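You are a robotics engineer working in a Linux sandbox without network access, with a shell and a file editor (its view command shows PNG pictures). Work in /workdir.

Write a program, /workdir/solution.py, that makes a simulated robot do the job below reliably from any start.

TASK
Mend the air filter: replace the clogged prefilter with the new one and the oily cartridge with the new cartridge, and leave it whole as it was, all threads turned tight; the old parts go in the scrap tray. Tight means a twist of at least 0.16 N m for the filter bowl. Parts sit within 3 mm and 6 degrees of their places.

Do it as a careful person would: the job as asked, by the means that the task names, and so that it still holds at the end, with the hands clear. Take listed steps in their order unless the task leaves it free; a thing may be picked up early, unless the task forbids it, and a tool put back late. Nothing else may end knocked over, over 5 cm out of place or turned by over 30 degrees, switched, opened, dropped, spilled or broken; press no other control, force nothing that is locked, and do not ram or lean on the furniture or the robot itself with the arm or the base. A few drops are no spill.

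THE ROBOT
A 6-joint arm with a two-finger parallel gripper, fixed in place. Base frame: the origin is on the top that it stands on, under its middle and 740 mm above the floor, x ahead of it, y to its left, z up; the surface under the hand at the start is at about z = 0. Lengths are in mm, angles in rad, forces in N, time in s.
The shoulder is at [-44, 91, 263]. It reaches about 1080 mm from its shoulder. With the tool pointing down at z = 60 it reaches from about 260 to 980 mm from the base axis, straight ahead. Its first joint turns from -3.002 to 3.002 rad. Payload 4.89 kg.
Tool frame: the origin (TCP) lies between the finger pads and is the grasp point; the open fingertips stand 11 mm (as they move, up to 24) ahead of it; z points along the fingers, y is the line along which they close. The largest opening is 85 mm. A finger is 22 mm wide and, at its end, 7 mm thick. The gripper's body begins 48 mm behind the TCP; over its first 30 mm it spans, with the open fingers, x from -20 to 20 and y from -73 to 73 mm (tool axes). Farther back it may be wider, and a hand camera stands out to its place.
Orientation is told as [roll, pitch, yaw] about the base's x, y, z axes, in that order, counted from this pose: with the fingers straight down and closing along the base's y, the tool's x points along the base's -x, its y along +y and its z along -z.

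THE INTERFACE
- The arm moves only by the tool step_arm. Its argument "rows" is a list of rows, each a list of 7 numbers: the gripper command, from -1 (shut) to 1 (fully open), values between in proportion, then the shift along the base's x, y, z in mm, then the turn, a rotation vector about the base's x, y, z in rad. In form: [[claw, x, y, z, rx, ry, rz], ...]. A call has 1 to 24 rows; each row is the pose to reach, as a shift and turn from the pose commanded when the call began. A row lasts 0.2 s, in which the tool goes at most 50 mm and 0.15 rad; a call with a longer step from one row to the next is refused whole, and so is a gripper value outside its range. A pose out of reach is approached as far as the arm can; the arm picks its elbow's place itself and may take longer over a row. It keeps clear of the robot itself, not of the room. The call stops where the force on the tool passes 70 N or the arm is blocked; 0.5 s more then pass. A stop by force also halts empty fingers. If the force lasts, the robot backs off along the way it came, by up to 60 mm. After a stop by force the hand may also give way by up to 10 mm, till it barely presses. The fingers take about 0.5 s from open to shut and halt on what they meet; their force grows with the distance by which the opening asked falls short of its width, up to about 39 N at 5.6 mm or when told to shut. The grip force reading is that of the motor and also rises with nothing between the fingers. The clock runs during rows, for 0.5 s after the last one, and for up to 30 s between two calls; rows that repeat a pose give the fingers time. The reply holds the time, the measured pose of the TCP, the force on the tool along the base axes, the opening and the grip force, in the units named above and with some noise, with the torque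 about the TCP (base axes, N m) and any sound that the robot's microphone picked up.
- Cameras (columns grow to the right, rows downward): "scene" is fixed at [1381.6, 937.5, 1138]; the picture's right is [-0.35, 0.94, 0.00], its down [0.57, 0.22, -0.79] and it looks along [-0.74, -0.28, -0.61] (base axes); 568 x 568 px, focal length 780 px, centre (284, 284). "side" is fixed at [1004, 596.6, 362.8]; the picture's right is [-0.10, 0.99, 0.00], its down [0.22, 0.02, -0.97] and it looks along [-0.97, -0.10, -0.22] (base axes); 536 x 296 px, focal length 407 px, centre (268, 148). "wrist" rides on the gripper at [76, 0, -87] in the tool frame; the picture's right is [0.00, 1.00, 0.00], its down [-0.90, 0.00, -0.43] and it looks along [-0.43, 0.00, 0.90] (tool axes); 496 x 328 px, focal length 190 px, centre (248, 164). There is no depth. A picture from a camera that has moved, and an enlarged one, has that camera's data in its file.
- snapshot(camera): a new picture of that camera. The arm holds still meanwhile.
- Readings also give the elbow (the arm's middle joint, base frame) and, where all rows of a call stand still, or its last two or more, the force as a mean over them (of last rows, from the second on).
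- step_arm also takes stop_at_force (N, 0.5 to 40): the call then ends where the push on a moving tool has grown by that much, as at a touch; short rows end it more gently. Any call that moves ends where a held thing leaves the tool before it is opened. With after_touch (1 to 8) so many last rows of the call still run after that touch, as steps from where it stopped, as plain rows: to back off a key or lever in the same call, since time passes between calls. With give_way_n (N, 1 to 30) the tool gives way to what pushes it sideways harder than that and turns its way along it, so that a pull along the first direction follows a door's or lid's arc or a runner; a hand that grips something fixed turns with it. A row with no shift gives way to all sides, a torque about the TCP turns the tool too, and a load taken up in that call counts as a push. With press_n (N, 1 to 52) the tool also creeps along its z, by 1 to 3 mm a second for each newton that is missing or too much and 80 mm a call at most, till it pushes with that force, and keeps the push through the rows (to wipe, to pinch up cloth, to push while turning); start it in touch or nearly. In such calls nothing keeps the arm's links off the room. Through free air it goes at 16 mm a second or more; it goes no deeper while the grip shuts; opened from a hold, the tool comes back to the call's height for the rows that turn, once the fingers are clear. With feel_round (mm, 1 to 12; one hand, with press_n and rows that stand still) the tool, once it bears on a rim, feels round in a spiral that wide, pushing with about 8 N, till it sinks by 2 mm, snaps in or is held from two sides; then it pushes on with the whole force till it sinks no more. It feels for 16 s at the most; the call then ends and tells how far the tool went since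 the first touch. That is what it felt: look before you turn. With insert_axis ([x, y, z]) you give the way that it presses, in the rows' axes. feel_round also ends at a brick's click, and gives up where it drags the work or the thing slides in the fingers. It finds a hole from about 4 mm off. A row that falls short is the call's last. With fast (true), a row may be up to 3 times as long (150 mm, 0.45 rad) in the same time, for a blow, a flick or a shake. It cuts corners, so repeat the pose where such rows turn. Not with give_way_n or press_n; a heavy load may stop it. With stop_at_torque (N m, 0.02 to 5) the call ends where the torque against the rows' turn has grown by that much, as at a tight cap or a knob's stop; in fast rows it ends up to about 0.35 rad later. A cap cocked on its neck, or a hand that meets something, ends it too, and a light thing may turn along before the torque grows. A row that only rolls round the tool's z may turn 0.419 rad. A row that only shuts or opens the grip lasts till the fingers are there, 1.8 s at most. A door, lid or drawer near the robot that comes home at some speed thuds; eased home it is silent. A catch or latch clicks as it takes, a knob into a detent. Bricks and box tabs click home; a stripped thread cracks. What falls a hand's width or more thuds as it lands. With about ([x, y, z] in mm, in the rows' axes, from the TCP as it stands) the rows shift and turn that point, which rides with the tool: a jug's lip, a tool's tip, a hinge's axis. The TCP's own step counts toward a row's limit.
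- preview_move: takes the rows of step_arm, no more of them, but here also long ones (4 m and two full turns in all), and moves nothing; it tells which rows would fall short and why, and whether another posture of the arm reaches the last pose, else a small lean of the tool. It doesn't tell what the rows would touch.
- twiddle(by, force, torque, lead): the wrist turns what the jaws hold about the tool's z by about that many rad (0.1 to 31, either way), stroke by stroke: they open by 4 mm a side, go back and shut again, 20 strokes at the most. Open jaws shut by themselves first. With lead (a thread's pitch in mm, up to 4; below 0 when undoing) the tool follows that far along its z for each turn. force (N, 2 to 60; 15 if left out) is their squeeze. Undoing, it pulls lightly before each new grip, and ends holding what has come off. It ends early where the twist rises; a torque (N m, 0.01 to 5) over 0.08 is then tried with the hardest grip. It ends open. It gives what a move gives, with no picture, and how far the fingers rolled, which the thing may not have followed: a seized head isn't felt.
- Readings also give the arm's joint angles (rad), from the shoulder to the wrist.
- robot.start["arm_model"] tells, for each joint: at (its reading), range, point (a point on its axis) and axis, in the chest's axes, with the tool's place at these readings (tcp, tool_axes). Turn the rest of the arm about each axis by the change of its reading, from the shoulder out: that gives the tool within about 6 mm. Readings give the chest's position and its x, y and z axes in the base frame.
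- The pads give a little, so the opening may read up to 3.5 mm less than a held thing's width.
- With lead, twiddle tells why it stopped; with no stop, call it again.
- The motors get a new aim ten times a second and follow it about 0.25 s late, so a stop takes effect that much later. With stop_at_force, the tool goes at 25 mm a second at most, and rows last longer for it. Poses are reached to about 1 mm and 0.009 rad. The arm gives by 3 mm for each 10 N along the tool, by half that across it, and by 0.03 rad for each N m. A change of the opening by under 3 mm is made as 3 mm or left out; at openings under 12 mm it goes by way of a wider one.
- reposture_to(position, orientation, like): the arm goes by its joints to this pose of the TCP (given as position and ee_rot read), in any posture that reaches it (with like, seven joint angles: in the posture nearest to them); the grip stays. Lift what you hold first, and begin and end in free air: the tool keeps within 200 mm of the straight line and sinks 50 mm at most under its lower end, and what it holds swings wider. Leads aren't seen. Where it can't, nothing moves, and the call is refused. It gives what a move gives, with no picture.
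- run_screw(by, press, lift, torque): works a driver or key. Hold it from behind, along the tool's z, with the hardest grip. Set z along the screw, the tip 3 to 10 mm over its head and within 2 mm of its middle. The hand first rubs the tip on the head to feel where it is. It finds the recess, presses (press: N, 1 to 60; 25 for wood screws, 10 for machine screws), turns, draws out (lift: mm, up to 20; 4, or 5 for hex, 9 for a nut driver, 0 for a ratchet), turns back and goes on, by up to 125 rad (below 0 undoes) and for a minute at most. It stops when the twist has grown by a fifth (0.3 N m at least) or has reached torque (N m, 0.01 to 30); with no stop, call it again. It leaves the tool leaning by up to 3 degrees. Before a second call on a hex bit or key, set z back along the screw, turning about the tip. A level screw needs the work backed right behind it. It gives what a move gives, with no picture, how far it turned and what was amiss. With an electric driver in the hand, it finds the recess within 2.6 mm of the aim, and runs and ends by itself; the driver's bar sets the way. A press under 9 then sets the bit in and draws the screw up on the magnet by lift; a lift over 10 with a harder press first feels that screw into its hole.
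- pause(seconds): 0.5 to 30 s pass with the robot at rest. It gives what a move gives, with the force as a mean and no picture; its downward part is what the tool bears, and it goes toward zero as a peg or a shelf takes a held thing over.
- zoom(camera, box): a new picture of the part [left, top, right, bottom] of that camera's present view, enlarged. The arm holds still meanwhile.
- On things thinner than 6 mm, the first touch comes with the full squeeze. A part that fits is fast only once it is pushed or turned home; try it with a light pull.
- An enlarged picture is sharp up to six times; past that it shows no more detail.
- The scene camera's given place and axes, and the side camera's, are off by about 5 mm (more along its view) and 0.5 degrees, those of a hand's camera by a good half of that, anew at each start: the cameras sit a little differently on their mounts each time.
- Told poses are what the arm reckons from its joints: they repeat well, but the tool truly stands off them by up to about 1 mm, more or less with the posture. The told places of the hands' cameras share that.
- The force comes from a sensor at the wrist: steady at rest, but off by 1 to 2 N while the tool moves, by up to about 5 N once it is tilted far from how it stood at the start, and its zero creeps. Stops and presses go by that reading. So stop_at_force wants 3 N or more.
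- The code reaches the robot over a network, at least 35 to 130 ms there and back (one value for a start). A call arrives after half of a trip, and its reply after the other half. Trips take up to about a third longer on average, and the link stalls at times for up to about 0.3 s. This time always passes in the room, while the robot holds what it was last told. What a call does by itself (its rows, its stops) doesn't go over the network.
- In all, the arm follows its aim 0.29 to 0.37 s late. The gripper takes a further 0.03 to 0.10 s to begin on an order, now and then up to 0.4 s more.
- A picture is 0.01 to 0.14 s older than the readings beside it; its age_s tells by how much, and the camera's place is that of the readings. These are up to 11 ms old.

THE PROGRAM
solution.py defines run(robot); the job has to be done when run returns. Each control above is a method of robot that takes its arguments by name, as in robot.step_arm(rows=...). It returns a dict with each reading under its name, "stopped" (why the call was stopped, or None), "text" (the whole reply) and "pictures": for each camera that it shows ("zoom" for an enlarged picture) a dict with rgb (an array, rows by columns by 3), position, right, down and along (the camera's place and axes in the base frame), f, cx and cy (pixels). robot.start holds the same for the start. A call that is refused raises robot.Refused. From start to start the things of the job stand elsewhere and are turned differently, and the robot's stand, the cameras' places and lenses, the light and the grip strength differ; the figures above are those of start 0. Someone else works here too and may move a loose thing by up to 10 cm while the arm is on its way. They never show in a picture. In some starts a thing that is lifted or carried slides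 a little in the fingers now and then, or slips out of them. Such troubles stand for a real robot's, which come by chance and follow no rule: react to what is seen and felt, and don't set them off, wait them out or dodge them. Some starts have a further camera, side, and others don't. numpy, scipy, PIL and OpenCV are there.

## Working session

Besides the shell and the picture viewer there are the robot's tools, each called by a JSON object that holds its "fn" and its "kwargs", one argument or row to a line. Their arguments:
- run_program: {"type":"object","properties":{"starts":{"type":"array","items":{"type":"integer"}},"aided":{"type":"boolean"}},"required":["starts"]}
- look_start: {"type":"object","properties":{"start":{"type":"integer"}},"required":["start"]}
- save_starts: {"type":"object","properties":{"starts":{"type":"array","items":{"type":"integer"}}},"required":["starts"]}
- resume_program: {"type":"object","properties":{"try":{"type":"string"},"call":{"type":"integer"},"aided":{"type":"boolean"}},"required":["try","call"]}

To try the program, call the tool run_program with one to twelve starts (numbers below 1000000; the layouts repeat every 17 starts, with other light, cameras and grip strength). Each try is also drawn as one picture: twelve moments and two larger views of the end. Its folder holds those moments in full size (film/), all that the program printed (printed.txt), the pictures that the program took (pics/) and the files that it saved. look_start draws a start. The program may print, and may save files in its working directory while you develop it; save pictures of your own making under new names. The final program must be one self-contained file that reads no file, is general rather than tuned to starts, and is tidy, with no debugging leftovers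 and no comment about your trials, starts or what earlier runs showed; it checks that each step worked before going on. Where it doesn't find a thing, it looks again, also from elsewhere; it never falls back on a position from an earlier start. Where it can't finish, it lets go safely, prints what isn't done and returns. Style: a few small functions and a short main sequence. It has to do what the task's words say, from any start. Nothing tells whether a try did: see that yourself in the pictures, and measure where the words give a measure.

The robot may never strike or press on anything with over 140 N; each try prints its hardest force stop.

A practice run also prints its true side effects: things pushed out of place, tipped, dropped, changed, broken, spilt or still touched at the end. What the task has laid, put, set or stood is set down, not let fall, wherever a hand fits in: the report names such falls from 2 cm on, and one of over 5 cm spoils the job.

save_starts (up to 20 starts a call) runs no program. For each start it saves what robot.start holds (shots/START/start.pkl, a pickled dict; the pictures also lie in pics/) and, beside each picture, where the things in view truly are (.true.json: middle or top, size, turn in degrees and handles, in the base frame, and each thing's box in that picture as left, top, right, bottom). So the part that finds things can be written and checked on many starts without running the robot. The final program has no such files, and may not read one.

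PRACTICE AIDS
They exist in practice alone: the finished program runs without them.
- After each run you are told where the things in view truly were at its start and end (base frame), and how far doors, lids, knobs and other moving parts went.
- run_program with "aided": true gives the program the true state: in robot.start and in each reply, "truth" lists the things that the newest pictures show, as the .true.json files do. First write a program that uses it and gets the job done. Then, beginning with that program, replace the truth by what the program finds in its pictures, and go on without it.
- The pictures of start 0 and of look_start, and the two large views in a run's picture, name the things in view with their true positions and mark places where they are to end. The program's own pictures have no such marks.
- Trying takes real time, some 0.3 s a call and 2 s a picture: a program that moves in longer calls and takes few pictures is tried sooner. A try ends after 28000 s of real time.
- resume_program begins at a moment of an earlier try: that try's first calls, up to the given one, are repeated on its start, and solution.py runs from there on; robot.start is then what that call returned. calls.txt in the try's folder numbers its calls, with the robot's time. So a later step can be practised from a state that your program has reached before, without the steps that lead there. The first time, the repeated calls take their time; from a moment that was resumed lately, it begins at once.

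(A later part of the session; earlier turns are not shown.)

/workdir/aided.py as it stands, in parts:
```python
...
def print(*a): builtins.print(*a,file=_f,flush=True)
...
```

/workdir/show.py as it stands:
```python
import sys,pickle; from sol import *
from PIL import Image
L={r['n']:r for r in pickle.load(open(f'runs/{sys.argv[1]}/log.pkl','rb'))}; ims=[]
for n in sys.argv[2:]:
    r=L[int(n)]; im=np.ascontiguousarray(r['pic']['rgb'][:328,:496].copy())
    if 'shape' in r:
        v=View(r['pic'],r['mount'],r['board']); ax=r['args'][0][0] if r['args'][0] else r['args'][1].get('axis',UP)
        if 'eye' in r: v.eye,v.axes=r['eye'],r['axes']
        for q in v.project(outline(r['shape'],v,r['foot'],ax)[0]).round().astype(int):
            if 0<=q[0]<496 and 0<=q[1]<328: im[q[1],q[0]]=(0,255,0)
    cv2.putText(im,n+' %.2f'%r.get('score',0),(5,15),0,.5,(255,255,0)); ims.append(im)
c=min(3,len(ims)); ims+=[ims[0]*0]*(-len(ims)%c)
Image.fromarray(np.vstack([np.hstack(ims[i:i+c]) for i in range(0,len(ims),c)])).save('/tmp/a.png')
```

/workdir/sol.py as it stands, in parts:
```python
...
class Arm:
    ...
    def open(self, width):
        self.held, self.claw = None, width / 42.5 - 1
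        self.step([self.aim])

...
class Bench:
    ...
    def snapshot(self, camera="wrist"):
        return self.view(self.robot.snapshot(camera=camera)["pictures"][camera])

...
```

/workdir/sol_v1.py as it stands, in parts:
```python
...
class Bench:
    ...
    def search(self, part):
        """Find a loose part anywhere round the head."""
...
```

{"fn": "run_program", "kwargs": {
  "starts": [0,2,6,7,9,10,12,14],
  "aided": true
}}

```text
start 0: the program ran to its end; ended at 704 s after 469 calls; force stops 0; side effects: none; picture: runs/020_start0/film.png
truly, at the start (base frame, mm): new prefilter middle [1.0, 368.0, 23.0], turned -68.0 degrees; new cartridge middle [146.0, 616.0, 23.0], turned -91.0 degrees; baffle middle [173.0, 474.0, 107.0], turned 45.0 degrees; filter bowl middle [173.0, 474.0, 104.0], turned 45.0 degrees; baffle middle [233.0, 534.0, 107.0], turned 45.0 degrees; filter bowl middle [233.0, 534.0, 104.0], turned 45.0 degrees; clogged prefilter middle [173.0, 474.0, 82.0], turned 45.0 degrees; oily cartridge middle [233.0, 534.0, 82.0], turned 45.0 degrees; f scrap top [277.0, 734.0, 10.0], turned 45.0 degrees; filter head middle [203.0, 504.0, 57.0], turned 45.0 degrees; air filter board middle [171.0, 536.0, 3.0], turned 45.0 degrees
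truly, at the end (base frame, mm): new prefilter middle [174.0, 477.0, 82.0], turned -102.0 degrees; new cartridge middle [147.0, 617.0, 23.0], turned -91.0 degrees; baffle middle [174.0, 476.0, 107.0], turned 41.0 degrees; filter bowl middle [174.0, 476.0, 104.0], turned -50.0 degrees; baffle middle [233.0, 536.0, 107.0], turned 45.0 degrees; filter bowl middle [494.0, 618.0, 25.0], turned -79.0 degrees; clogged prefilter middle [261.0, 715.0, 27.0], turned 45.0 degrees; oily cartridge middle [233.0, 536.0, 82.0], turned 45.0 degrees; f scrap top [277.0, 735.0, 10.0], turned 45.0 degrees; filter head middle [203.0, 506.0, 57.0], turned 45.0 degrees; air filter board middle [171.0, 537.0, 3.0], turned 45.0 degrees; scrap tray middle [277.0, 735.0, 20.0], turned 45.0 degrees
111 FORCED DROP baffle ['travel', 'rise', 'go']
112 Trying again: the baffle slipped out of the fingers.
188 FORCED DROP clogged prefilter ['travel', 'rise', 'go']
189 Trying again: the clogged prefilter slipped out of the fingers.
425 FORCED DROP bowl ['pose_over', 'travel', 'go']
426 Trying again: the bowl slipped out of the fingers.
445 Trying again: the hand cannot get at the bowl.
451 Trying again: the hand cannot get at the bowl.
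457 Trying again: the hand cannot get at the bowl.
463 Trying again: the hand cannot get at the bowl.
469 Stopped, because the hand cannot get at the bowl. Not done: replace the cartridge.
calls 469 t 703.7

start 2: the program ran to its end; ended at 186 s after 119 calls; force stops 0; side effects: none; picture: runs/020_start2/film.png
truly, at the start (base frame, mm): new prefilter middle [443.0, -296.0, 23.0], turned 140.0 degrees; new cartridge middle [381.0, -477.0, 23.0], turned 18.0 degrees; baffle middle [263.0, -508.0, 107.0], turned -90.0 degrees; filter bowl middle [263.0, -508.0, 104.0], turned -90.0 degrees; baffle middle [263.0, -592.0, 107.0], turned -90.0 degrees; filter bowl middle [263.0, -592.0, 104.0], turned -90.0 degrees; clogged prefilter middle [263.0, -508.0, 82.0], turned -90.0 degrees; oily cartridge middle [263.0, -592.0, 82.0], turned -90.0 degrees; f scrap top [373.0, -765.0, 10.0], turned -90.0 degrees; filter head middle [263.0, -550.0, 57.0], turned -90.0 degrees; air filter board middle [308.0, -550.0, 3.0], turned -90.0 degrees
truly, at the end (base frame, mm): new prefilter middle [443.0, -296.0, 23.0], turned 140.0 degrees; new cartridge middle [413.0, -463.0, 23.0], turned -7.0 degrees; baffle middle [263.0, -508.0, 107.0], turned -90.0 degrees; filter bowl middle [345.0, -491.0, 31.0], turned 21.0 degrees; baffle middle [263.0, -592.0, 107.0], turned -90.0 degrees; filter bowl middle [263.0, -592.0, 104.0], turned -90.0 degrees; clogged prefilter middle [263.0, -508.0, 82.0], turned -90.0 degrees; oily cartridge middle [263.0, -592.0, 82.0], turned -90.0 degrees; f scrap top [373.0, -765.0, 10.0], turned -90.0 degrees; filter head middle [263.0, -550.0, 57.0], turned -90.0 degrees; air filter board middle [308.0, -550.0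, 3.0], turned -90.0 degrees; air filter leaflet middle [569.0, -551.0, 133.0], turned -90.0 degrees; scrap tray middle [373.0, -765.0, 20.0], turned -90.0 degrees
87 FORCED DROP bowl ['pose_over', 'travel', 'go']
88 Trying again: the bowl slipped out of the fingers.
95 Trying again: the hand cannot get at the bowl.
101 Trying again: the hand cannot get at the bowl.
107 Trying again: the hand cannot get at the bowl.
113 Trying again: the hand cannot get at the bowl.
119 Stopped, because the hand cannot get at the bowl. Not done: replace the prefilter, replace the cartridge.
calls 119 t 185.9

start 6: the program ran to its end; ended at 486 s after 410 calls; force stops 0; side effects: none; picture: runs/020_start6/film.png
truly, at the start (base frame, mm): new prefilter middle [165.0, -322.0, 23.0], turned 88.0 degrees; new cartridge middle [354.0, -367.0, 23.0], turned 159.0 degrees; baffle middle [213.0, -458.0, 107.0], turned -90.0 degrees; filter bowl middle [213.0, -458.0, 104.0], turned -90.0 degrees; baffle middle [213.0, -542.0, 107.0], turned -90.0 degrees; filter bowl middle [213.0, -542.0, 104.0], turned -90.0 degrees; clogged prefilter middle [213.0, -458.0, 82.0], turned -90.0 degrees; oily cartridge middle [213.0, -542.0, 82.0], turned -90.0 degrees; f scrap top [323.0, -715.0, 10.0], turned -90.0 degrees; air filter leaflet middle [524.0, -494.0, 133.0], turned -89.0 degrees; filter head middle [213.0, -500.0, 57.0], turned -90.0 degrees; air filter board middle [258.0, -500.0, 3.0], turned -90.0 degrees
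truly, at the end (base frame, mm): new prefilter middle [165.0, -322.0, 23.0], turned 88.0 degrees; new cartridge middle [354.0, -367.0, 23.0], turned 159.0 degrees; baffle middle [213.0, -458.0, 107.0], turned -90.0 degrees; filter bowl middle [409.0, -456.0, 44.0], turned 72.0 degrees; baffle middle [213.0, -542.0, 107.0], turned -90.0 degrees; filter bowl middle [213.0, -542.0, 104.0], turned -90.0 degrees; clogged prefilter middle [213.0, -458.0, 82.0], turned -90.0 degrees; oily cartridge middle [213.0, -542.0, 82.0], turned -90.0 degrees; f scrap top [323.0, -715.0, 10.0], turned -90.0 degrees; filter head middle [213.0, -500.0, 57.0], turned -90.0 degrees; air filter board middle [258.0, -500.0, 3.0], turned -90.0 degrees; air filter leaflet middle [525.0, -494.0, 133.0], turned -89.0 degrees; scrap tray middle [323.0, -715.0, 20.0], turned -90.0 degrees
84 FORCED DROP bowl ['pose_over', 'travel', 'go']
85 Trying again: the bowl slipped out of the fingers.
150 Trying again: the bowl was not found.
215 Trying again: the bowl was not found.
280 Trying again: the bowl was not found.
345 Trying again: the bowl was not found.
410 Stopped, because the bowl was not found. Not done: replace the prefilter, replace the cartridge.
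calls 410 t 485.9

start 7: the program ran to its end; ended at 702 s after 679 calls; force stops 0; side effects: f bowl0 is still touched; picture: runs/020_start7/film.png
truly, at the start (base frame, mm): new prefilter middle [571.0, -240.0, 23.0], turned 30.0 degrees; new cartridge middle [391.0, -399.0, 23.0], turned -151.0 degrees; baffle middle [392.0, -263.0, 107.0], turned 180.0 degrees; filter bowl middle [392.0, -263.0, 104.0], turned 180.0 degrees; baffle middle [308.0, -263.0, 107.0], turned 180.0 degrees; filter bowl middle [308.0, -263.0, 104.0], turned 180.0 degrees; clogged prefilter middle [392.0, -263.0, 82.0], turned 180.0 degrees; oily cartridge middle [308.0, -263.0, 82.0], turned 180.0 degrees; f scrap top [135.0, -373.0, 10.0], turned 180.0 degrees; filter head middle [350.0, -263.0, 57.0], turned 180.0 degrees; air filter leaflet middle [340.0, -573.0, 133.0], turned 179.0 degrees; air filter board middle [350.0, -308.0, 3.0], turned 180.0 degrees
truly, at the end (base frame, mm): new prefilter middle [392.0, -264.0, 82.0], turned -158.0 degrees; new cartridge middle [391.0, -399.0, 23.0], turned -151.0 degrees; baffle middle [392.0, -264.0, 107.0], turned -179.0 degrees; filter bowl middle [79.0, -268.0, 222.0], turned 57.0 degrees; baffle middle [308.0, -264.0, 107.0], turned 180.0 degrees; filter bowl middle [308.0, -264.0, 104.0], turned 180.0 degrees; clogged prefilter middle [118.0, -372.0, 27.0], turned -171.0 degrees; oily cartridge middle [308.0, -264.0, 82.0], turned 180.0 degrees; f scrap top [135.0, -373.0, 10.0], turned -180.0 degrees; scrap tray middle [135.0, -373.0, 20.0], turned -180.0 degrees; fixative middle [-180.0, -258.0, 37.0], turned 180.0 degrees; filter head middle [350.0, -264.0, 57.0], turned 180.0 degrees; air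 filter board middle [350.0, -308.0, 3.0], turned 180.0 degrees; air filter leaflet middle [340.0, -573.0, 133.0], turned 179.0 degrees
100 FORCED DROP baffle ['travel', 'rise', 'go']
101 Trying again: the baffle slipped out of the fingers.
180 FORCED DROP clogged prefilter ['travel', 'rise', 'go']
181 Trying again: the clogged prefilter slipped out of the fingers.
299 FORCED DROP bowl ['sight_post', 'travel', 'go']
300 Trying again: the bowl slipped out of the fingers.
379 Trying again: there is no room for the bowl.
439 Trying again: there is no room for the bowl.
499 Trying again: there is no room for the bowl.
559 Trying again: there is no room for the bowl.
679 The hand could not be cleared: there is no room for the bowl.
679 Stopped, because there is no room for the bowl. Not done: replace the prefilter, replace the cartridge.
calls 679 t 701.9

start 9: the program ran to its end; ended at 318 s after 231 calls; force stops 0; side effects: none; picture: runs/020_start9/film.png
truly, at the start (base frame, mm): new prefilter middle [432.0, -309.0, 23.0], turned 4.0 degrees; new cartridge middle [404.0, -403.0, 23.0], turned 149.0 degrees; baffle middle [263.0, -508.0, 107.0], turned -90.0 degrees; filter bowl middle [263.0, -508.0, 104.0], turned -90.0 degrees; baffle middle [263.0, -592.0, 107.0], turned -90.0 degrees; filter bowl middle [263.0, -592.0, 104.0], turned -90.0 degrees; clogged prefilter middle [263.0, -508.0, 82.0], turned -90.0 degrees; oily cartridge middle [263.0, -592.0, 82.0], turned -90.0 degrees; f scrap top [373.0, -765.0, 10.0], turned -90.0 degrees; pad box middle [223.0, -45.0, 14.0], turned -2.0 degrees
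truly, at the end (base frame, mm): new prefilter middle [432.0, -309.0, 23.0], turned 4.0 degrees; new cartridge middle [404.0, -403.0, 23.0], turned 149.0 degrees; baffle middle [263.0, -495.0, 107.0], turned -80.0 degrees; filter bowl middle [379.0, -508.0, 54.0], turned 21.0 degrees; baffle middle [265.0, -579.0, 107.0], turned -89.0 degrees; filter bowl middle [265.0, -579.0, 104.0], turned -89.0 degrees; clogged prefilter middle [263.0, -495.0, 82.0], turned -87.0 degrees; oily cartridge middle [265.0, -578.0, 82.0], turned -89.0 degrees; f scrap top [373.0, -765.0, 10.0], turned -90.0 degrees; filter head middle [264.0, -537.0, 57.0], turned -89.0 degrees; air filter board middle [308.0, -550.0, 3.0], turned -90.0 degrees; air filter leaflet middle [581.0, -557.0, 133.0], turned -91.0 degrees; scrap tray middle [373.0, -765.0, 20.0], turned -90.0 degrees
105 FORCED DROP baffle ['travel', 'rise', 'go']
106 Trying again: the baffle slipped out of the fingers.
170 Trying again: the baffle does not come off.
185 Trying again: the baffle does not come off.
200 Trying again: the baffle does not come off.
215 Trying again: the baffle does not come off.
231 Stopped, because the baffle does not come off. Not done: replace the prefilter, replace the cartridge.
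calls 231 t 318.3

start 10: the program ran to its end; ended at 630 s after 362 calls; force stops 0; side effects: none; picture: runs/020_start10/film.png
truly, at the start (base frame, mm): new prefilter middle [576.0, -376.0, 23.0], turned 3.0 degrees; new cartridge middle [500.0, -336.0, 23.0], turned -144.0 degrees; baffle middle [392.0, -213.0, 107.0], turned 180.0 degrees; filter bowl middle [392.0, -213.0, 104.0], turned 180.0 degrees; baffle middle [308.0, -213.0, 107.0], turned 180.0 degrees; filter bowl middle [308.0, -213.0, 104.0], turned 180.0 degrees; clogged prefilter middle [392.0, -213.0, 82.0], turned 180.0 degrees; oily cartridge middle [308.0, -213.0, 82.0], turned 180.0 degrees; f scrap top [135.0, -323.0, 10.0], turned 180.0 degrees; air filter leaflet middle [322.0, -523.0, 133.0], turned 177.0 degrees; filter head middle [350.0, -213.0, 57.0], turned 180.0 degrees; air filter board middle [350.0, -258.0, 3.0], turned 180.0 degrees
truly, at the end (base frame, mm): new prefilter middle [392.0, -214.0, 82.0], turned -164.0 degrees; new cartridge middle [500.0, -336.0, 23.0], turned -144.0 degrees; baffle middle [392.0, -213.0, 107.0], turned 180.0 degrees; filter bowl middle [392.0, -213.0, 104.0], turned -27.0 degrees; baffle middle [308.0, -213.0, 107.0], turned -180.0 degrees; filter bowl middle [186.0, -406.0, 29.0], turned 77.0 degrees; clogged prefilter middle [120.0, -321.0, 27.0], turned -179.0 degrees; oily cartridge middle [308.0, -213.0, 82.0], turned -180.0 degrees; f scrap top [135.0, -323.0, 10.0], turned -180.0 degrees; filter head middle [350.0, -213.0, 57.0], turned -180.0 degrees; air filter board middle [350.0, -258.0, 3.0], turned 180.0 degrees; air filter leaflet middle [322.0, -524.0, 133.0], turned 177.0 degrees; scrap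 tray middle [135.0, -323.0, 20.0], turned -180.0 degrees
137 FORCED DROP new prefilter ['sight_post', 'travel', 'go']
138 Trying again: the new prefilter slipped out of the fingers.
326 FORCED DROP bowl ['pose_over', 'travel', 'go']
327 Trying again: the bowl slipped out of the fingers.
334 Trying again: the hand cannot get at the bowl.
340 Trying again: the hand cannot get at the bowl.
348 Trying again: the hand cannot get at the bowl.
356 Trying again: the hand cannot get at the bowl.
362 Stopped, because the hand cannot get at the bowl. Not done: replace the cartridge.
calls 362 t 629.5

start 12: the program ran to its end; ended at 370 s after 277 calls; force stops 0; side effects: none; picture: runs/020_start12/film.png
truly, at the start (base frame, mm): new prefilter middle [98.0, 365.0, 23.0], turned -78.0 degrees; new cartridge middle [33.0, 548.0, 23.0], turned -153.0 degrees; baffle middle [173.0, 474.0, 107.0], turned 45.0 degrees; filter bowl middle [173.0, 474.0, 104.0], turned 45.0 degrees; baffle middle [233.0, 534.0, 107.0], turned 45.0 degrees; filter bowl middle [233.0, 534.0, 104.0], turned 45.0 degrees; clogged prefilter middle [173.0, 474.0, 82.0], turned 45.0 degrees; oily cartridge middle [233.0, 534.0, 82.0], turned 45.0 degrees; f scrap top [277.0, 734.0, 10.0], turned 45.0 degrees; filter head middle [203.0, 504.0, 57.0], turned 45.0 degrees; air filter board middle [171.0, 536.0, 3.0], turned 45.0 degrees; air filter leaflet middle [20.0, 756.0, 133.0], turned 44.0 degrees; scrap tray middle [277.0, 734.0, 20.0], turned 45.0 degrees
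truly, at the end (base frame, mm): new prefilter middle [173.0, 474.0, 82.0], turned -100.0 degrees; new cartridge middle [33.0, 548.0, 23.0], turned -153.0 degrees; baffle middle [173.0, 474.0, 107.0], turned 62.0 degrees; filter bowl middle [75.0, 586.0, 31.0], turned 9.0 degrees; baffle middle [233.0, 534.0, 107.0], turned 45.0 degrees; filter bowl middle [233.0, 534.0, 104.0], turned 45.0 degrees; clogged prefilter middle [260.0, 714.0, 27.0], turned 45.0 degrees; oily cartridge middle [233.0, 534.0, 82.0], turned 45.0 degrees; f scrap top [277.0, 734.0, 10.0], turned 45.0 degrees; filter head middle [203.0, 504.0, 57.0], turned 45.0 degrees; air filter board middle [171.0, 536.0, 3.0], turned 45.0 degrees; air filter leaflet middle [20.0, 756.0, 133.0], turned 44.0 degrees; scrap tray middle [277.0, 734.0, 20.0], turned 45.0 degrees
168 FORCED DROP baffle ['sight_post', 'travel', 'go']
169 Trying again: the baffle slipped out of the fingers.
205 FORCED DROP bowl ['sight_post', 'travel', 'go']
206 Trying again: the bowl slipped out of the fingers.
231 Trying again: the hand cannot get at the bowl.
243 Trying again: the hand cannot get at the bowl.
255 Trying again: the hand cannot get at the bowl.
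265 Trying again: the hand cannot get at the bowl.
277 Stopped, because the hand cannot get at the bowl. Not done: replace the prefilter, replace the cartridge.
calls 277 t 370.4

start 14: the program ran to its end; ended at 634 s after 384 calls; force stops 0; side effects: f old1 was dropped, not set down; picture: runs/020_start14/film.png
truly, at the start (base frame, mm): new prefilter middle [106.0, 399.0, 23.0], turned -131.0 degrees; new cartridge middle [122.0, 558.0, 23.0], turned -144.0 degrees; baffle middle [173.0, 474.0, 107.0], turned 45.0 degrees; filter bowl middle [173.0, 474.0, 104.0], turned 45.0 degrees; baffle middle [233.0, 534.0, 107.0], turned 45.0 degrees; filter bowl middle [233.0, 534.0, 104.0], turned 45.0 degrees; clogged prefilter middle [173.0, 474.0, 82.0], turned 45.0 degrees; oily cartridge middle [233.0, 534.0, 82.0], turned 45.0 degrees; f scrap top [277.0, 734.0, 10.0], turned 45.0 degrees; air filter leaflet middle [7.0, 753.0, 133.0], turned 45.0 degrees
truly, at the end (base frame, mm): new prefilter middle [173.0, 474.0, 82.0], turned -131.0 degrees; new cartridge middle [-5.0, 588.0, 13.0], turned -52.0 degrees; baffle middle [173.0, 474.0, 107.0], turned 45.0 degrees; filter bowl middle [173.0, 474.0, 104.0], turned -48.0 degrees; baffle middle [329.0, 615.0, 13.0], turned -101.0 degrees; filter bowl middle [157.0, 621.0, 54.0], turned 149.0 degrees; clogged prefilter middle [260.0, 712.0, 27.0], turned 46.0 degrees; oily cartridge middle [127.0, 568.0, 18.0], turned -95.0 degrees; f scrap top [277.0, 734.0, 10.0], turned 45.0 degrees; filter head middle [203.0, 504.0, 57.0], turned 45.0 degrees; air filter board middle [171.0, 536.0, 3.0], turned 45.0 degrees; air filter leaflet middle [7.0, 753.0, 133.0], turned 45.0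 degrees; scrap tray middle [277.0, 734.0, 20.0], turned 45.0 degrees
353 FORCED DROP oily cartridge ['look_down_on', 'travel', 'go']
354 Trying again: the oily cartridge slipped out of the fingers.
360 Trying again: the hand cannot get at the oily cartridge.
366 Trying again: the hand cannot get at the oily cartridge.
372 Trying again: the hand cannot get at the oily cartridge.
378 Trying again: the hand cannot get at the oily cartridge.
384 Stopped, because the hand cannot get at the oily cartridge. Not done: replace the cartridge.
calls 384 t 634.3
```

```bash
cd /workdir; grep -B12 "FORCED" runs/020_start14/out.txt | cut -c1-170; grep rectangle runs/020_start14/out.txt; echo; grep -A20 "^15[0-9] S.*locate>sight\|^15[0-9] S.*locate " runs/020_start9/out.txt | cut -c1-170 | head -5; awk '$1>=150 && $1<=171' runs/020_start9/out.txt | cut -c1-180 | sed 's/put_aside>pick_up>//'; echo; awk '$1>=316 && $1<=330' runs/020_start7/out.txt | cut -c1-200| sed 's/mount>fetch>//'
```

```text
341 M put_aside>park>set_down>rise>go 11  t 592.6 [328.6, 615.3, 188.9] [0.0, -0.004, 1.376] F [0.1, 0.8, -1.8] T 0.0 w 36.7 j -0.417   
342 M scrap>fetch>pick_up>take_from_post>open 1  t 593.7 [328.6, 615.3, 188.8] [0.0, -0.004, 1.376] F [-0.2, 0.9, -1.6] T 0.0 w 45.6 j -0.417   
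343 M scrap>fetch>pick_up>take_from_post>sight_post>travel>go 20  t 598.5 [232.7, 531.8, 189.2] [-0.003, 0.001, -2.363] F [0.2, 1.3, -1.3] T 0.02 w 45.6 j -2.906   
344 M scrap>fetch>pick_up>take_from_post>sight_post>travel>go 2  t 599.6 [232.7, 531.8, 189.1] [-0.003, 0.001, -2.365] F [0.5, 1.1, -1.2] T 0.01 w 45.6 j -2.906   
345 S scrap>fetch>pick_up>take_from_post>sight_post foot [232.43 532.64   0.  ] moved [0.2 0.2] score 0.67 ('oily cartridge', array([-0.57, -0.36]), 0)
346 M scrap>fetch>pick_up>take_from_post>go 5  t 601.4 [232.6, 532.8, 127.0] [-0.003, 0.001, -2.365] F [-0.4, 1.0, -0.9] T 0.02 w 45.6 j -2.904   
347 M scrap>fetch>pick_up>take_from_post>touch 7 {'stop_at_force': 8} t 603.5 [232.5, 533.0, 97.9] [-0.003, 0.001, -2.365] F [0.2, 1.0, -0.7] T 0.02 w 45.6 j -2.904   
348 M scrap>fetch>pick_up>take_from_post>pull_off>close_on 1  t 605.4 [232.5, 532.9, 98.1] [0.0, 0.0, -2.365] F [0.2, 0.9, -1.1] T 0.02 w 25.8 j -2.902   
349 M scrap>fetch>pick_up>take_from_post>pull_off 3  t 606.7 [232.6, 533.0, 100.0] [0.0, 0.0, -2.365] F [0.3, 1.1, -1.7] T 0.01 w 25.8 j -2.902   
350 M scrap>fetch>pick_up>take_from_post>pull_off 3  t 608.0 [232.5, 532.9, 101.6] [0.0, 0.0, -2.365] F [-0.2, 0.7, -1.7] T 0.0 w 25.8 j -2.902   
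351 M scrap>fetch>pick_up>take_from_post>pull_off 3  t 609.3 [232.4, 533.1, 103.7] [0.0, 0.0, -2.365] F [-0.1, 1.3, -1.5] T 0.0 w 25.8 j -2.902   
352 M scrap>survey>overviews>look_down_on>rise>go 15  t 613.1 [232.3, 532.8, 339.3] [0.0, 0.0, -2.365] F [0.4, 0.8, -1.5] T -0.01 w 25.8 j -2.902   
353 SAY FORCED DROP oily cartridge ['look_down_on', 'travel', 'go']
   rectangle [202.5, 505.2, 0.0] [0.7, 0.7, 0.0] [149.9, 62.2]
   rectangle [203.5, 504.2, 0.0] [0.7, 0.7, 0.0] [149.9, 62.2]
   rectangle [170.9, 534.5, 0.0] [0.7, 0.7, 0.0] [618.9, 281.8]
   rectangle [275.3, 727.0, 0.0] [0.7, 0.7, 0.0] [116.0, 89.1]
   rectangle [171.1, 534.3, 0.0] [0.7, 0.7, 0.0] [618.9, 281.8]
   rectangle [275.8, 726.5, 0.0] [0.7, 0.7, 0.0] [116.0, 90.5]

154 S put_aside>pick_up>locate foot [ 262.79 -508.24    0.  ] moved [-0.35  0.5 ] score 0.33 ('clogged prefilter', array([-0.21, -0.24]), 0)
155 S put_aside>pick_up>locate foot [ 262.54 -508.69    0.  ] moved [-0.6   0.05] score 0.61 ('clogged prefilter', array([-0.46, -0.69]), 0)
156 M put_aside>pick_up>take_from_post>open 1  t 214.8 [263.5, -508.4, 189.0] [-0.003, -0.004, -1.574] F [0.1, 0.9, 0.1] T 0.02 w 41.2 j 0.14   
157 M put_aside>pick_up>take_from_post>sight_post>travel>go 4  t 216.3 [263.5, -508.4, 189.0] [-0.003, -0.004, -1.574] F [-0.1, 1.0, 0.0] T 0.02 w 41.2 j 0.14   
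158 S put_aside>pick_up>take_from_post>sight_post foot [ 262.44 -508.69    0.  ] moved [-0.7   0.05] score 0.61 ('clogged prefilter', array([-0.56, -0.69]), 0)
150 S locate>examine foot [ 257.13 -655.84    6.  ] moved [ 8.35 -3.4 ] score 0.23 ('baffle', array([ -5.87, -63.84]), 0)
151 S locate>examine foot [ 275.52 -465.12    6.  ] moved [-7.25 -4.7 ] score 0.24 ('baffle', array([12.52, 41.88]), 0)
152 S locate>examine foot [ 223.43 -634.34    6.  ] moved [ 6.65 -5.9 ] score 0.20 ('baffle', array([-39.57, -42.34]), 0)
153 M locate>travel>go 15  t 213.6 [263.4, -508.4, 189.0] [-0.003, -0.004, -1.574] F [-0.1, 0.6, -0.1] T 0.02 w 0.0 j 0.14   
154 S locate foot [ 262.79 -508.24    0.  ] moved [-0.35  0.5 ] score 0.33 ('clogged prefilter', array([-0.21, -0.24]), 0)
155 S locate foot [ 262.54 -508.69    0.  ] moved [-0.6   0.05] score 0.61 ('clogged prefilter', array([-0.46, -0.69]), 0)
156 M take_from_post>open 1  t 214.8 [263.5, -508.4, 189.0] [-0.003, -0.004, -1.574] F [0.1, 0.9, 0.1] T 0.02 w 41.2 j 0.14   
157 M take_from_post>sight_post>travel>go 4  t 216.3 [263.5, -508.4, 189.0] [-0.003, -0.004, -1.574] F [-0.1, 1.0, 0.0] T 0.02 w 41.2 j 0.14   
158 S take_from_post>sight_post foot [ 262.44 -508.69    0.  ] moved [-0.7   0.05] score 0.61 ('clogged prefilter', array([-0.56, -0.69]), 0)
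159 M take_from_post>go 5  t 218.0 [262.4, -509.2, 142.0] [0.003, 0.0, -1.574] F [0.1, 0.7, 0.3] T 0.01 w 41.2 j 0.133   
160 M take_from_post>touch 4 {'stop_at_force': 8} t 219.5 [262.3, -509.2, 126.7] [0.003, 0.002, -1.574] F [0.3, 0.6, -0.2] T 0.0 w 41.2 j 0.133   
161 M take_from_post>pull_off>close_on 1  t 220.6 [262.8, -509.7, 128.6] [0.003, 0.0, -1.574] F [1.2, 0.1, 4.0] T 0.0 w 20.7 j 0.133  snap 
162 M take_from_post>pull_off 3  t 221.8 [262.8, -509.6, 128.6] [0.005, -0.002, -1.574] F [2.6, -2.4, -0.5] T -0.04 w 20.7 j 0.134   
163 M take_from_post>pull_off 3  t 223.1 [262.8, -509.6, 128.7] [0.005, -0.002, -1.576] F [2.7, -4.2, -5.7] T -0.05 w 20.7 j 0.134   
164 M take_from_post>pull_off 3  t 224.4 [262.7, -509.5, 128.7] [0.007, -0.002, -1.576] F [3.0, -5.5, -10.7] T -0.04 w 20.7 j 0.133   
165 M take_from_post>pull_off 3  t 225.7 [262.6, -509.3, 128.8] [0.004, 0.0, -1.576] F [0.7, -4.1, -15.0] T -0.06 w 20.7 j 0.134   
166 M take_from_post>pull_off 3  t 226.9 [262.1, -507.8, 129.9] [0.002, 0.003, -1.574] F [0.1, -2.2, -17.1] T -0.01 w 20.7 j 0.134   
167 M take_from_post>pull_off 3  t 228.2 [262.4, -508.3, 132.3] [0.002, 0.002, -1.574] F [0.0, -2.8, -17.9] T -0.03 w 20.7 j 0.134   
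168 M take_from_post>pull_off 3  t 229.5 [262.3, -508.5, 134.9] [0.004, 0.003, -1.574] F [-0.3, -2.3, -18.1] T -0.05 w 20.7 j 0.134   
169 M take_from_post>pull_off 8  t 231.8 [262.2, -507.5, 129.0] [0.002, 0.005, -1.574] F [-0.5, 7.5, -2.4] T -0.04 w 20.7 j 0.134   
170 M open 1  t 233.7 [262.3, -507.5, 129.2] [0.002, 0.003, -1.576] F [0.2, 0.5, -0.3] T -0.02 w 32.5 j 0.136   
170 SAY Trying again: the baffle does not come off.
171 M take_from_post>rise>go 7  t 235.7 [262.5, -508.9, 188.8] [0.002, 0.005, -1.576] F [0.3, 0.3, -0.7] T -0.02 w 32.9 j 0.134   

316 M pick_up>take_from_bench>touch 16 {'stop_at_force': 8} t 484.6 [549.2, -288.2, 32.1] [-0.002, -0.002, 3.122] F [-0.8, -0.2, 0.5] T 0.0 w 66.4 j 2.391   
317 M pick_up>take_from_bench>close_on 1  t 486.4 [549.1, -288.1, 32.4] [-0.002, -0.002, 3.122] F [-0.2, -0.3, 0.3] T 0.01 w 46.8 j 2.391   
319 M park>pose_over>travel>rise>go 13  t 489.9 [548.9, -288.3, 223.1] [-0.002, -0.002, 3.122] F [0.5, -0.1, -1.9] T -0.01 w 46.8 j 2.391   
320 M park>pose_over>travel>go 20  t 494.6 [320.1, -368.3, 223.1] [-0.002, 0.236, -0.471] F [0.6, 1.2, -1.6] T 0.02 w 46.8 j -0.688   
321 M park>pose_over>travel>go 5  t 496.3 [296.8, -376.3, 222.8] [-0.004, 0.253, -0.195] F [1.2, 1.0, -1.2] T 0.04 w 46.8 j -0.986   
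322 P park>pose_over>snapshot
324 M park>pose_over>travel>go 4  t 497.9 [271.4, -376.3, 223.2] [-0.003, 0.253, -0.197] F [1.3, 1.2, -1.5] T 0.05 w 46.8 j -1.038   
325 P park>pose_over>snapshot
327 M park>pose_over>travel>go 4  t 499.5 [250.9, -392.0, 222.7] [0.0, 0.25, -0.195] F [0.4, 0.8, -1.3] T 0.05 w 46.8 j -1.094   
328 P park>pose_over>snapshot
330 M park>pose_over>travel>go 11  t 502.6 [503.6, -204.2, 222.6] [0.002, 0.25, -0.986] F [-0.5, 0.5, -1.7] T -0.01 w 46.8 j 0.237   
```

```bash
cd /workdir && cat > pulls.py <<'E'
import sys,glob,re
for d in sorted(sum([glob.glob(f'runs/{a}_start*') for a in sys.argv[1:]],[])):
    o=[];cur=None
    for l in open(d+'/out.txt'):
        if 'pull_off' in l and ' M ' in l:
            F=eval(re.search(r' F (\[.*?\])',l)[1]); z=eval(re.search(r't [\d.]+ (\[.*?\])',l)[1])[2]; w=float(re.search(r' w (\S+)',l)[1])
            if 'close_on' in l:
                cur=[] if w<23 else None
                if cur is not None: o.append(cur); z0=z
            elif cur is not None: cur.append('%.0f/%.0f'%(-F[2],z-z0))
    print(d[5:],' | '.join(' '.join(c) for c in o[:2]))
E
python pulls.py 018 019 020; grep " [SL] look_round" runs/020_start14/out.txt | cut -c1-170
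```

```text
018_start17 5/0 12/0 0/6 | 3/0 9/0 -0/5
018_start18 6/0 11/0 0/6 | 6/0 0/4 1/6
018_start19 5/0 11/0 0/6 | 5/0 11/0 14/0 -0/8
018_start20 5/0 10/0 0/6 | 3/0 9/0 1/5
018_start21 6/0 1/5 1/6 | 4/0 10/0 1/5
018_start22 5/0 12/0 0/6 | 6/0 12/0 0/6
018_start23 6/0 12/0 -0/6 | 6/0 12/0 -0/6
018_start24 6/0 -1/4 -0/6 | 6/0 13/0 0/5
018_start25 6/0 12/0 0/6 | 4/0 10/0 -0/3 1/8
018_start26 4/0 12/0 0/6 | 4/0 9/0 13/0 0/8
018_start27 5/0 12/0 -0/6 | -1/2 -1/4 -1/6
018_start28 3/0 9/0 15/0 -0/8 | 4/0 11/0 -0/6
019_start0 6/0 12/0 0/6 | 6/0 13/0 0/7
019_start2 4/0 12/0 -0/6 | 3/0 9/0 1/6
019_start6 6/-0 12/-0 -0/6 | 2/0 8/0 0/5
019_start7 5/0 12/0 1/6 | 5/0 14/0 1/7
019_start9 3/0 9/0 0/5 0/7 | 3/0 9/0 14/0 0/7
020_start0 6/0 12/0 -1/6 | -0/1 -0/3 -0/5
020_start10 5/0 13/0 -0/6
020_start12 6/0 11/0 0/7
020_start14 6/0 13/0 1/7 | 7/0 2/4 2/6
020_start2 
020_start6 
020_start7 5/0 11/0 -0/6 | 0/2 -0/4 1/5
020_start9 3/0 9/0 -0/5 | 0/0 6/0 11/0 15/0 17/1 18/4 18/6 2/0
35 S look_round>locate>examine foot [105.66 398.31   6.  ] moved [2.9  2.85] score 0.66 ('new prefilter', array([-0.34, -0.69]), 0)
39 S look_round>locate>examine foot [330.92 737.88  10.  ] moved [-0.55 -7.2 ] score 0.15 ('scrap tray', array([53.92,  3.88]), 0)
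40 L look_round>locate>examine foot [316.26 759.49  18.5 ] axis [ 0.71 -0.7   0.  ] score 0.36 ('scrap tray', array([51.32, 13.51, -1.5 ]), 0)
268 S look_round>locate>examine foot [331.23 737.66  10.  ] moved [-0.2  -7.45] score 0.15 ('scrap tray', array([54.23,  3.66]), 0)
269 L look_round>locate>examine foot [316.44 759.46  18.5 ] axis [ 0.71 -0.7   0.  ] score 0.35 ('scrap tray', array([51.51, 13.49, -1.5 ]), 0)
```

```bash
cd /workdir && grep "pull_off" runs/020_start9/out.txt | sed 's/put_aside>pick_up>take_from_post>//' | awk 'NR<=4 || (NR>13 && NR<=32)' | cut -c1-140; python show.py 020_start7 322 325 328; grep -c "^[0-9]* V" runs/020_start7/out.txt; grep " [SL] " runs/020_start*/out.txt | grep "[0-9] L " | awk '{for(i=1;i<=NF;i++) if($i=="score"){print $(i+1), $(i+2), $(i+3), $NF}}' | sort -r | awk '{k=$2" "$3" "$4; if(!(k in a)) a[k]=""; if(n[k]++<8) a[k]=a[k]" "$1} END{for(k in a) print k,a[k]}' | sed 's/array([^ ]*//' | sort | head -40
```

```text
101 M pull_off>close_on 1  t 166.3 [263.0, -509.0, 127.9] [-0.005, -0.002, -1.572] F [-0.5, 0.4, 2.5] T 0.01 w 20.7 j 0.136   
102 M pull_off 3  t 167.6 [263.0, -509.0, 127.9] [-0.005, -0.002, -1.572] F [0.1, -0.1, -2.8] T 0.0 w 20.7 j 0.136   
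103 M pull_off 3  t 168.9 [263.0, -509.0, 127.9] [-0.005, -0.002, -1.572] F [0.2, -0.5, -9.2] T 0.0 w 20.7 j 0.136   
104 M pull_off 3  t 171.0 [263.3, -508.6, 133.0] [-0.005, -0.005, -1.572] F [-0.7, -2.7, 0.1] T 0.0 w 20.7 j 0.138  pop 
177 M pull_off>close_on 1  t 242.6 [262.4, -506.3, 127.9] [0.002, -0.003, -1.576] F [-1.1, 0.3, 2.7] T -0.01 w 20.7 j 0.136   
178 M pull_off 3  t 243.9 [262.4, -506.3, 127.9] [0.0, -0.004, -1.578] F [0.1, -0.1, -2.4] T -0.04 w 20.7 j 0.138   
179 M pull_off 3  t 245.1 [262.4, -506.3, 128.0] [0.002, -0.004, -1.578] F [-0.3, -0.7, -9.1] T -0.05 w 20.7 j 0.138   
180 M pull_off 3  t 246.4 [262.4, -506.3, 128.1] [0.0, -0.003, -1.576] F [0.1, -0.5, -15.1] T -0.03 w 20.7 j 0.138   
181 M pull_off 3  t 247.7 [262.3, -506.7, 129.5] [0.0, -0.003, -1.576] F [-0.2, -2.4, -17.2] T -0.04 w 20.7 j 0.138   
182 M pull_off 3  t 248.9 [262.2, -506.9, 130.8] [0.0, -0.004, -1.578] F [0.2, -2.2, -17.4] T -0.04 w 20.7 j 0.138   
183 M pull_off 3  t 250.2 [262.0, -506.6, 133.6] [0.002, -0.003, -1.576] F [0.4, -2.4, -18.1] T -0.02 w 20.7 j 0.136   
184 M pull_off 7  t 252.3 [262.2, -504.2, 128.1] [-0.001, 0.003, -1.576] F [-2.4, 8.7, -3.2] T -0.04 w 20.7 j 0.138   
192 M pull_off>close_on 1  t 263.3 [262.3, -505.0, 127.7] [0.002, 0.0, -1.572] F [1.0, -0.2, 2.1] T -0.04 w 20.7 j 0.133   
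193 M pull_off 3  t 264.6 [262.3, -505.0, 127.7] [0.0, 0.0, -1.572] F [0.3, -0.2, -3.3] T -0.04 w 20.7 j 0.133   
194 M pull_off 3  t 265.9 [262.3, -505.0, 127.8] [0.0, 0.0, -1.572] F [0.2, -0.6, -9.2] T -0.03 w 20.7 j 0.133   
195 M pull_off 3  t 267.1 [262.3, -505.0, 127.9] [0.002, 0.0, -1.572] F [0.1, -0.5, -15.7] T -0.04 w 20.7 j 0.133   
196 M pull_off 3  t 268.4 [262.4, -505.4, 129.5] [0.0, 0.0, -1.572] F [0.0, -2.0, -17.5] T -0.04 w 20.7 j 0.133   
197 M pull_off 3  t 269.7 [262.5, -505.3, 131.6] [0.0, 0.0, -1.571] F [0.0, -2.1, -17.4] T -0.02 w 20.7 j 0.134   
198 M pull_off 3  t 271.0 [262.0, -505.0, 139.1] [0.0, 0.002, -1.571] F [-0.2, -0.3, -16.8] T -0.01 w 20.7 j 0.133   
199 M pull_off 7  t 273.0 [262.4, -503.0, 129.8] [-0.002, 0.004, -1.573] F [0.0, 6.1, -10.3] T -0.05 w 20.7 j 0.134   
207 M pull_off>close_on 1  t 284.1 [262.4, -501.3, 127.9] [0.002, 0.002, -1.573] F [0.0, 1.1, 3.0] T -0.02 w 20.7 j 0.134   
208 M pull_off 3  t 285.3 [262.4, -501.3, 127.9] [0.002, 0.002, -1.573] F [0.2, 0.2, -2.7] T -0.02 w 20.7 j 0.134   
209 M pull_off 3  t 286.6 [262.4, -501.2, 128.0] [0.002, 0.002, -1.573] F [0.1, -0.4, -8.9] T -0.03 w 20.7 j 0.134   
110
('baffle',  0)  0.24
('baffle',  0)  0.24
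('baffle',  0)  0.25
('baffle',  0)  0.25
('baffle',  0)  0.25
('baffle',  0)  0.25
('baffle',  0)  0.25
('baffle',  0)  0.25
('baffle',  0)  0.25
('baffle',  0)  0.26
('baffle',  0)  0.26
('baffle',  0)  0.26
('baffle',  0)  0.26
('baffle',  0)  0.31
('baffle',  0)  0.38 0.38 0.38 0.38 0.37 0.37 0.36 0.36
('clogged prefilter', 0)  0.46 0.46 0.45 0.44 0.38 0.25 0.25
('filter bowl', 138)  0.29 0.29 0.29 0.29 0.28 0.28 0.28 0.28
('filter bowl', 94)  0.45 0.43 0.43 0.43 0.41 0.40 0.39 0.39
('filter bowl', 95)  0.48 0.47 0.47 0.47 0.46
('ink',  0)  0.35 0.35 0.35 0.34 0.34
('new cartridge', 0)  0.21
('new prefilter', 0)  0.34 0.30 0.30 0.29 0.29 0.29 0.27 0.27
('oily cartridge', 90)  0.58 0.58 0.57 0.57 0.56
('scrap tray', 0)  0.36 0.35 0.34 0.29 0.28 0.27 0.26 0.26
```

View /tmp/a.png

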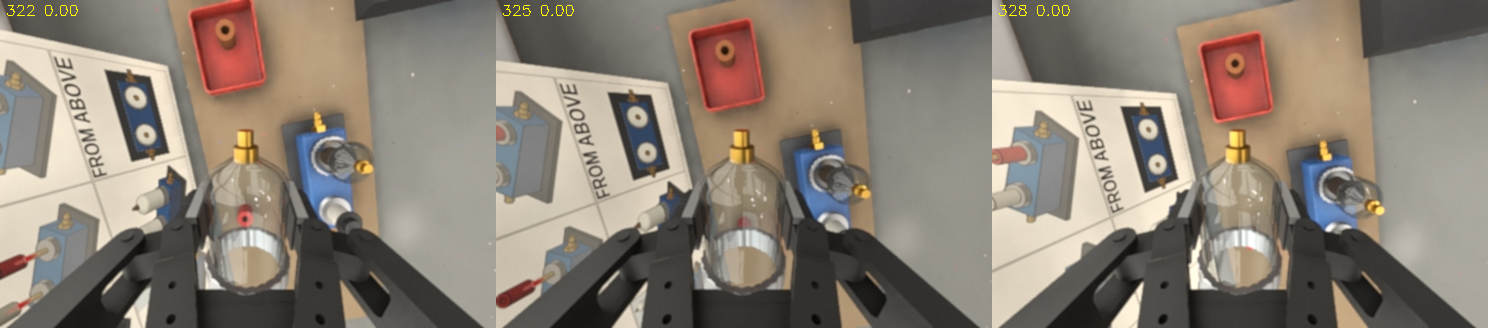

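```bash
cd /workdir && sed -n '175,179p' runs/020_start9/calls.txt | cut -c1-150; cat > solution.py <<'E'
def run(robot):
    def st(rows,**k):
        o=robot.step_arm(rows=rows,**k); print(o['position'],o['force'],o['grip_width'],o['stopped'],o.get('heard')); return o
    for h in (16,24,32):
        o=st([[-1,0,0,h,0,0,0]]*2)
        if o['force'][2]>-4: break
        st([[-1,0,0,-h*i/12,0,0,0] for i in range(1,13)])
    robot.snapshot(camera='wrist')
E
```

```text
175 240.0 s step_arm
176 241.5 s step_arm
177 242.6 s step_arm
178 243.9 s step_arm
179 245.1 s step_arm
```

{"fn": "resume_program", "kwargs": {
  "try": "020_start9",
  "call": 177,
  "aided": true
}}

```text
start 9: the program ran to its end; ended at 255 s after 7 calls; force stops 0; side effects: f baffle0 is still touched; picture: runs/021_start9/film.png
truly, at the start (base frame, mm): new prefilter middle [432.0, -309.0, 23.0], turned 4.0 degrees; new cartridge middle [404.0, -403.0, 23.0], turned 149.0 degrees; baffle middle [263.0, -508.0, 107.0], turned -90.0 degrees; filter bowl middle [263.0, -508.0, 104.0], turned -90.0 degrees; baffle middle [263.0, -592.0, 107.0], turned -90.0 degrees; filter bowl middle [263.0, -592.0, 104.0], turned -90.0 degrees; clogged prefilter middle [263.0, -508.0, 82.0], turned -90.0 degrees; oily cartridge middle [263.0, -592.0, 82.0], turned -90.0 degrees; f scrap top [373.0, -765.0, 10.0], turned -90.0 degrees; pad box middle [223.0, -45.0, 14.0], turned -2.0 degrees
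truly, at the end (base frame, mm): new prefilter middle [432.0, -310.0, 23.0], turned 4.0 degrees; new cartridge middle [404.0, -404.0, 23.0], turned 149.0 degrees; baffle middle [262.0, -504.0, 107.0], turned -81.0 degrees; filter bowl middle [379.0, -510.0, 54.0], turned 21.0 degrees; baffle middle [268.0, -587.0, 107.0], turned -86.0 degrees; filter bowl middle [268.0, -587.0, 104.0], turned -86.0 degrees; clogged prefilter middle [262.0, -504.0, 82.0], turned -86.0 degrees; oily cartridge middle [268.0, -587.0, 82.0], turned -86.0 degrees; f scrap top [374.0, -766.0, 10.0], turned -90.0 degrees; filter head middle [265.0, -546.0, 57.0], turned -86.0 degrees; air filter board middle [308.0, -551.0, 3.0], turned -90.0 degrees; scrap tray middle [374.0, -766.0, 20.0], turned -90.0 degrees; air filter leaflet middle [581.0, -557.0, 133.0], turned -91.0 degrees
[262.3, -506.6, 142.6] [-0.3, -0.8, -17.9] 20.7 None None
[262.2, -504.9, 128.8] [-0.2, 6.3, -10.4] 20.7 None None
[262.2, -506.3, 150.4] [0.3, 0.0, -18.4] 20.7 None None
[262.1, -505.5, 129.3] [-0.8, 5.6, -10.9] 20.7 None None
[262.6, -506.0, 158.5] [0.7, -0.4, -18.3] 20.7 None None
[262.2, -504.8, 130.2] [0.1, 7.7, -7.9] 20.7 None None
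```

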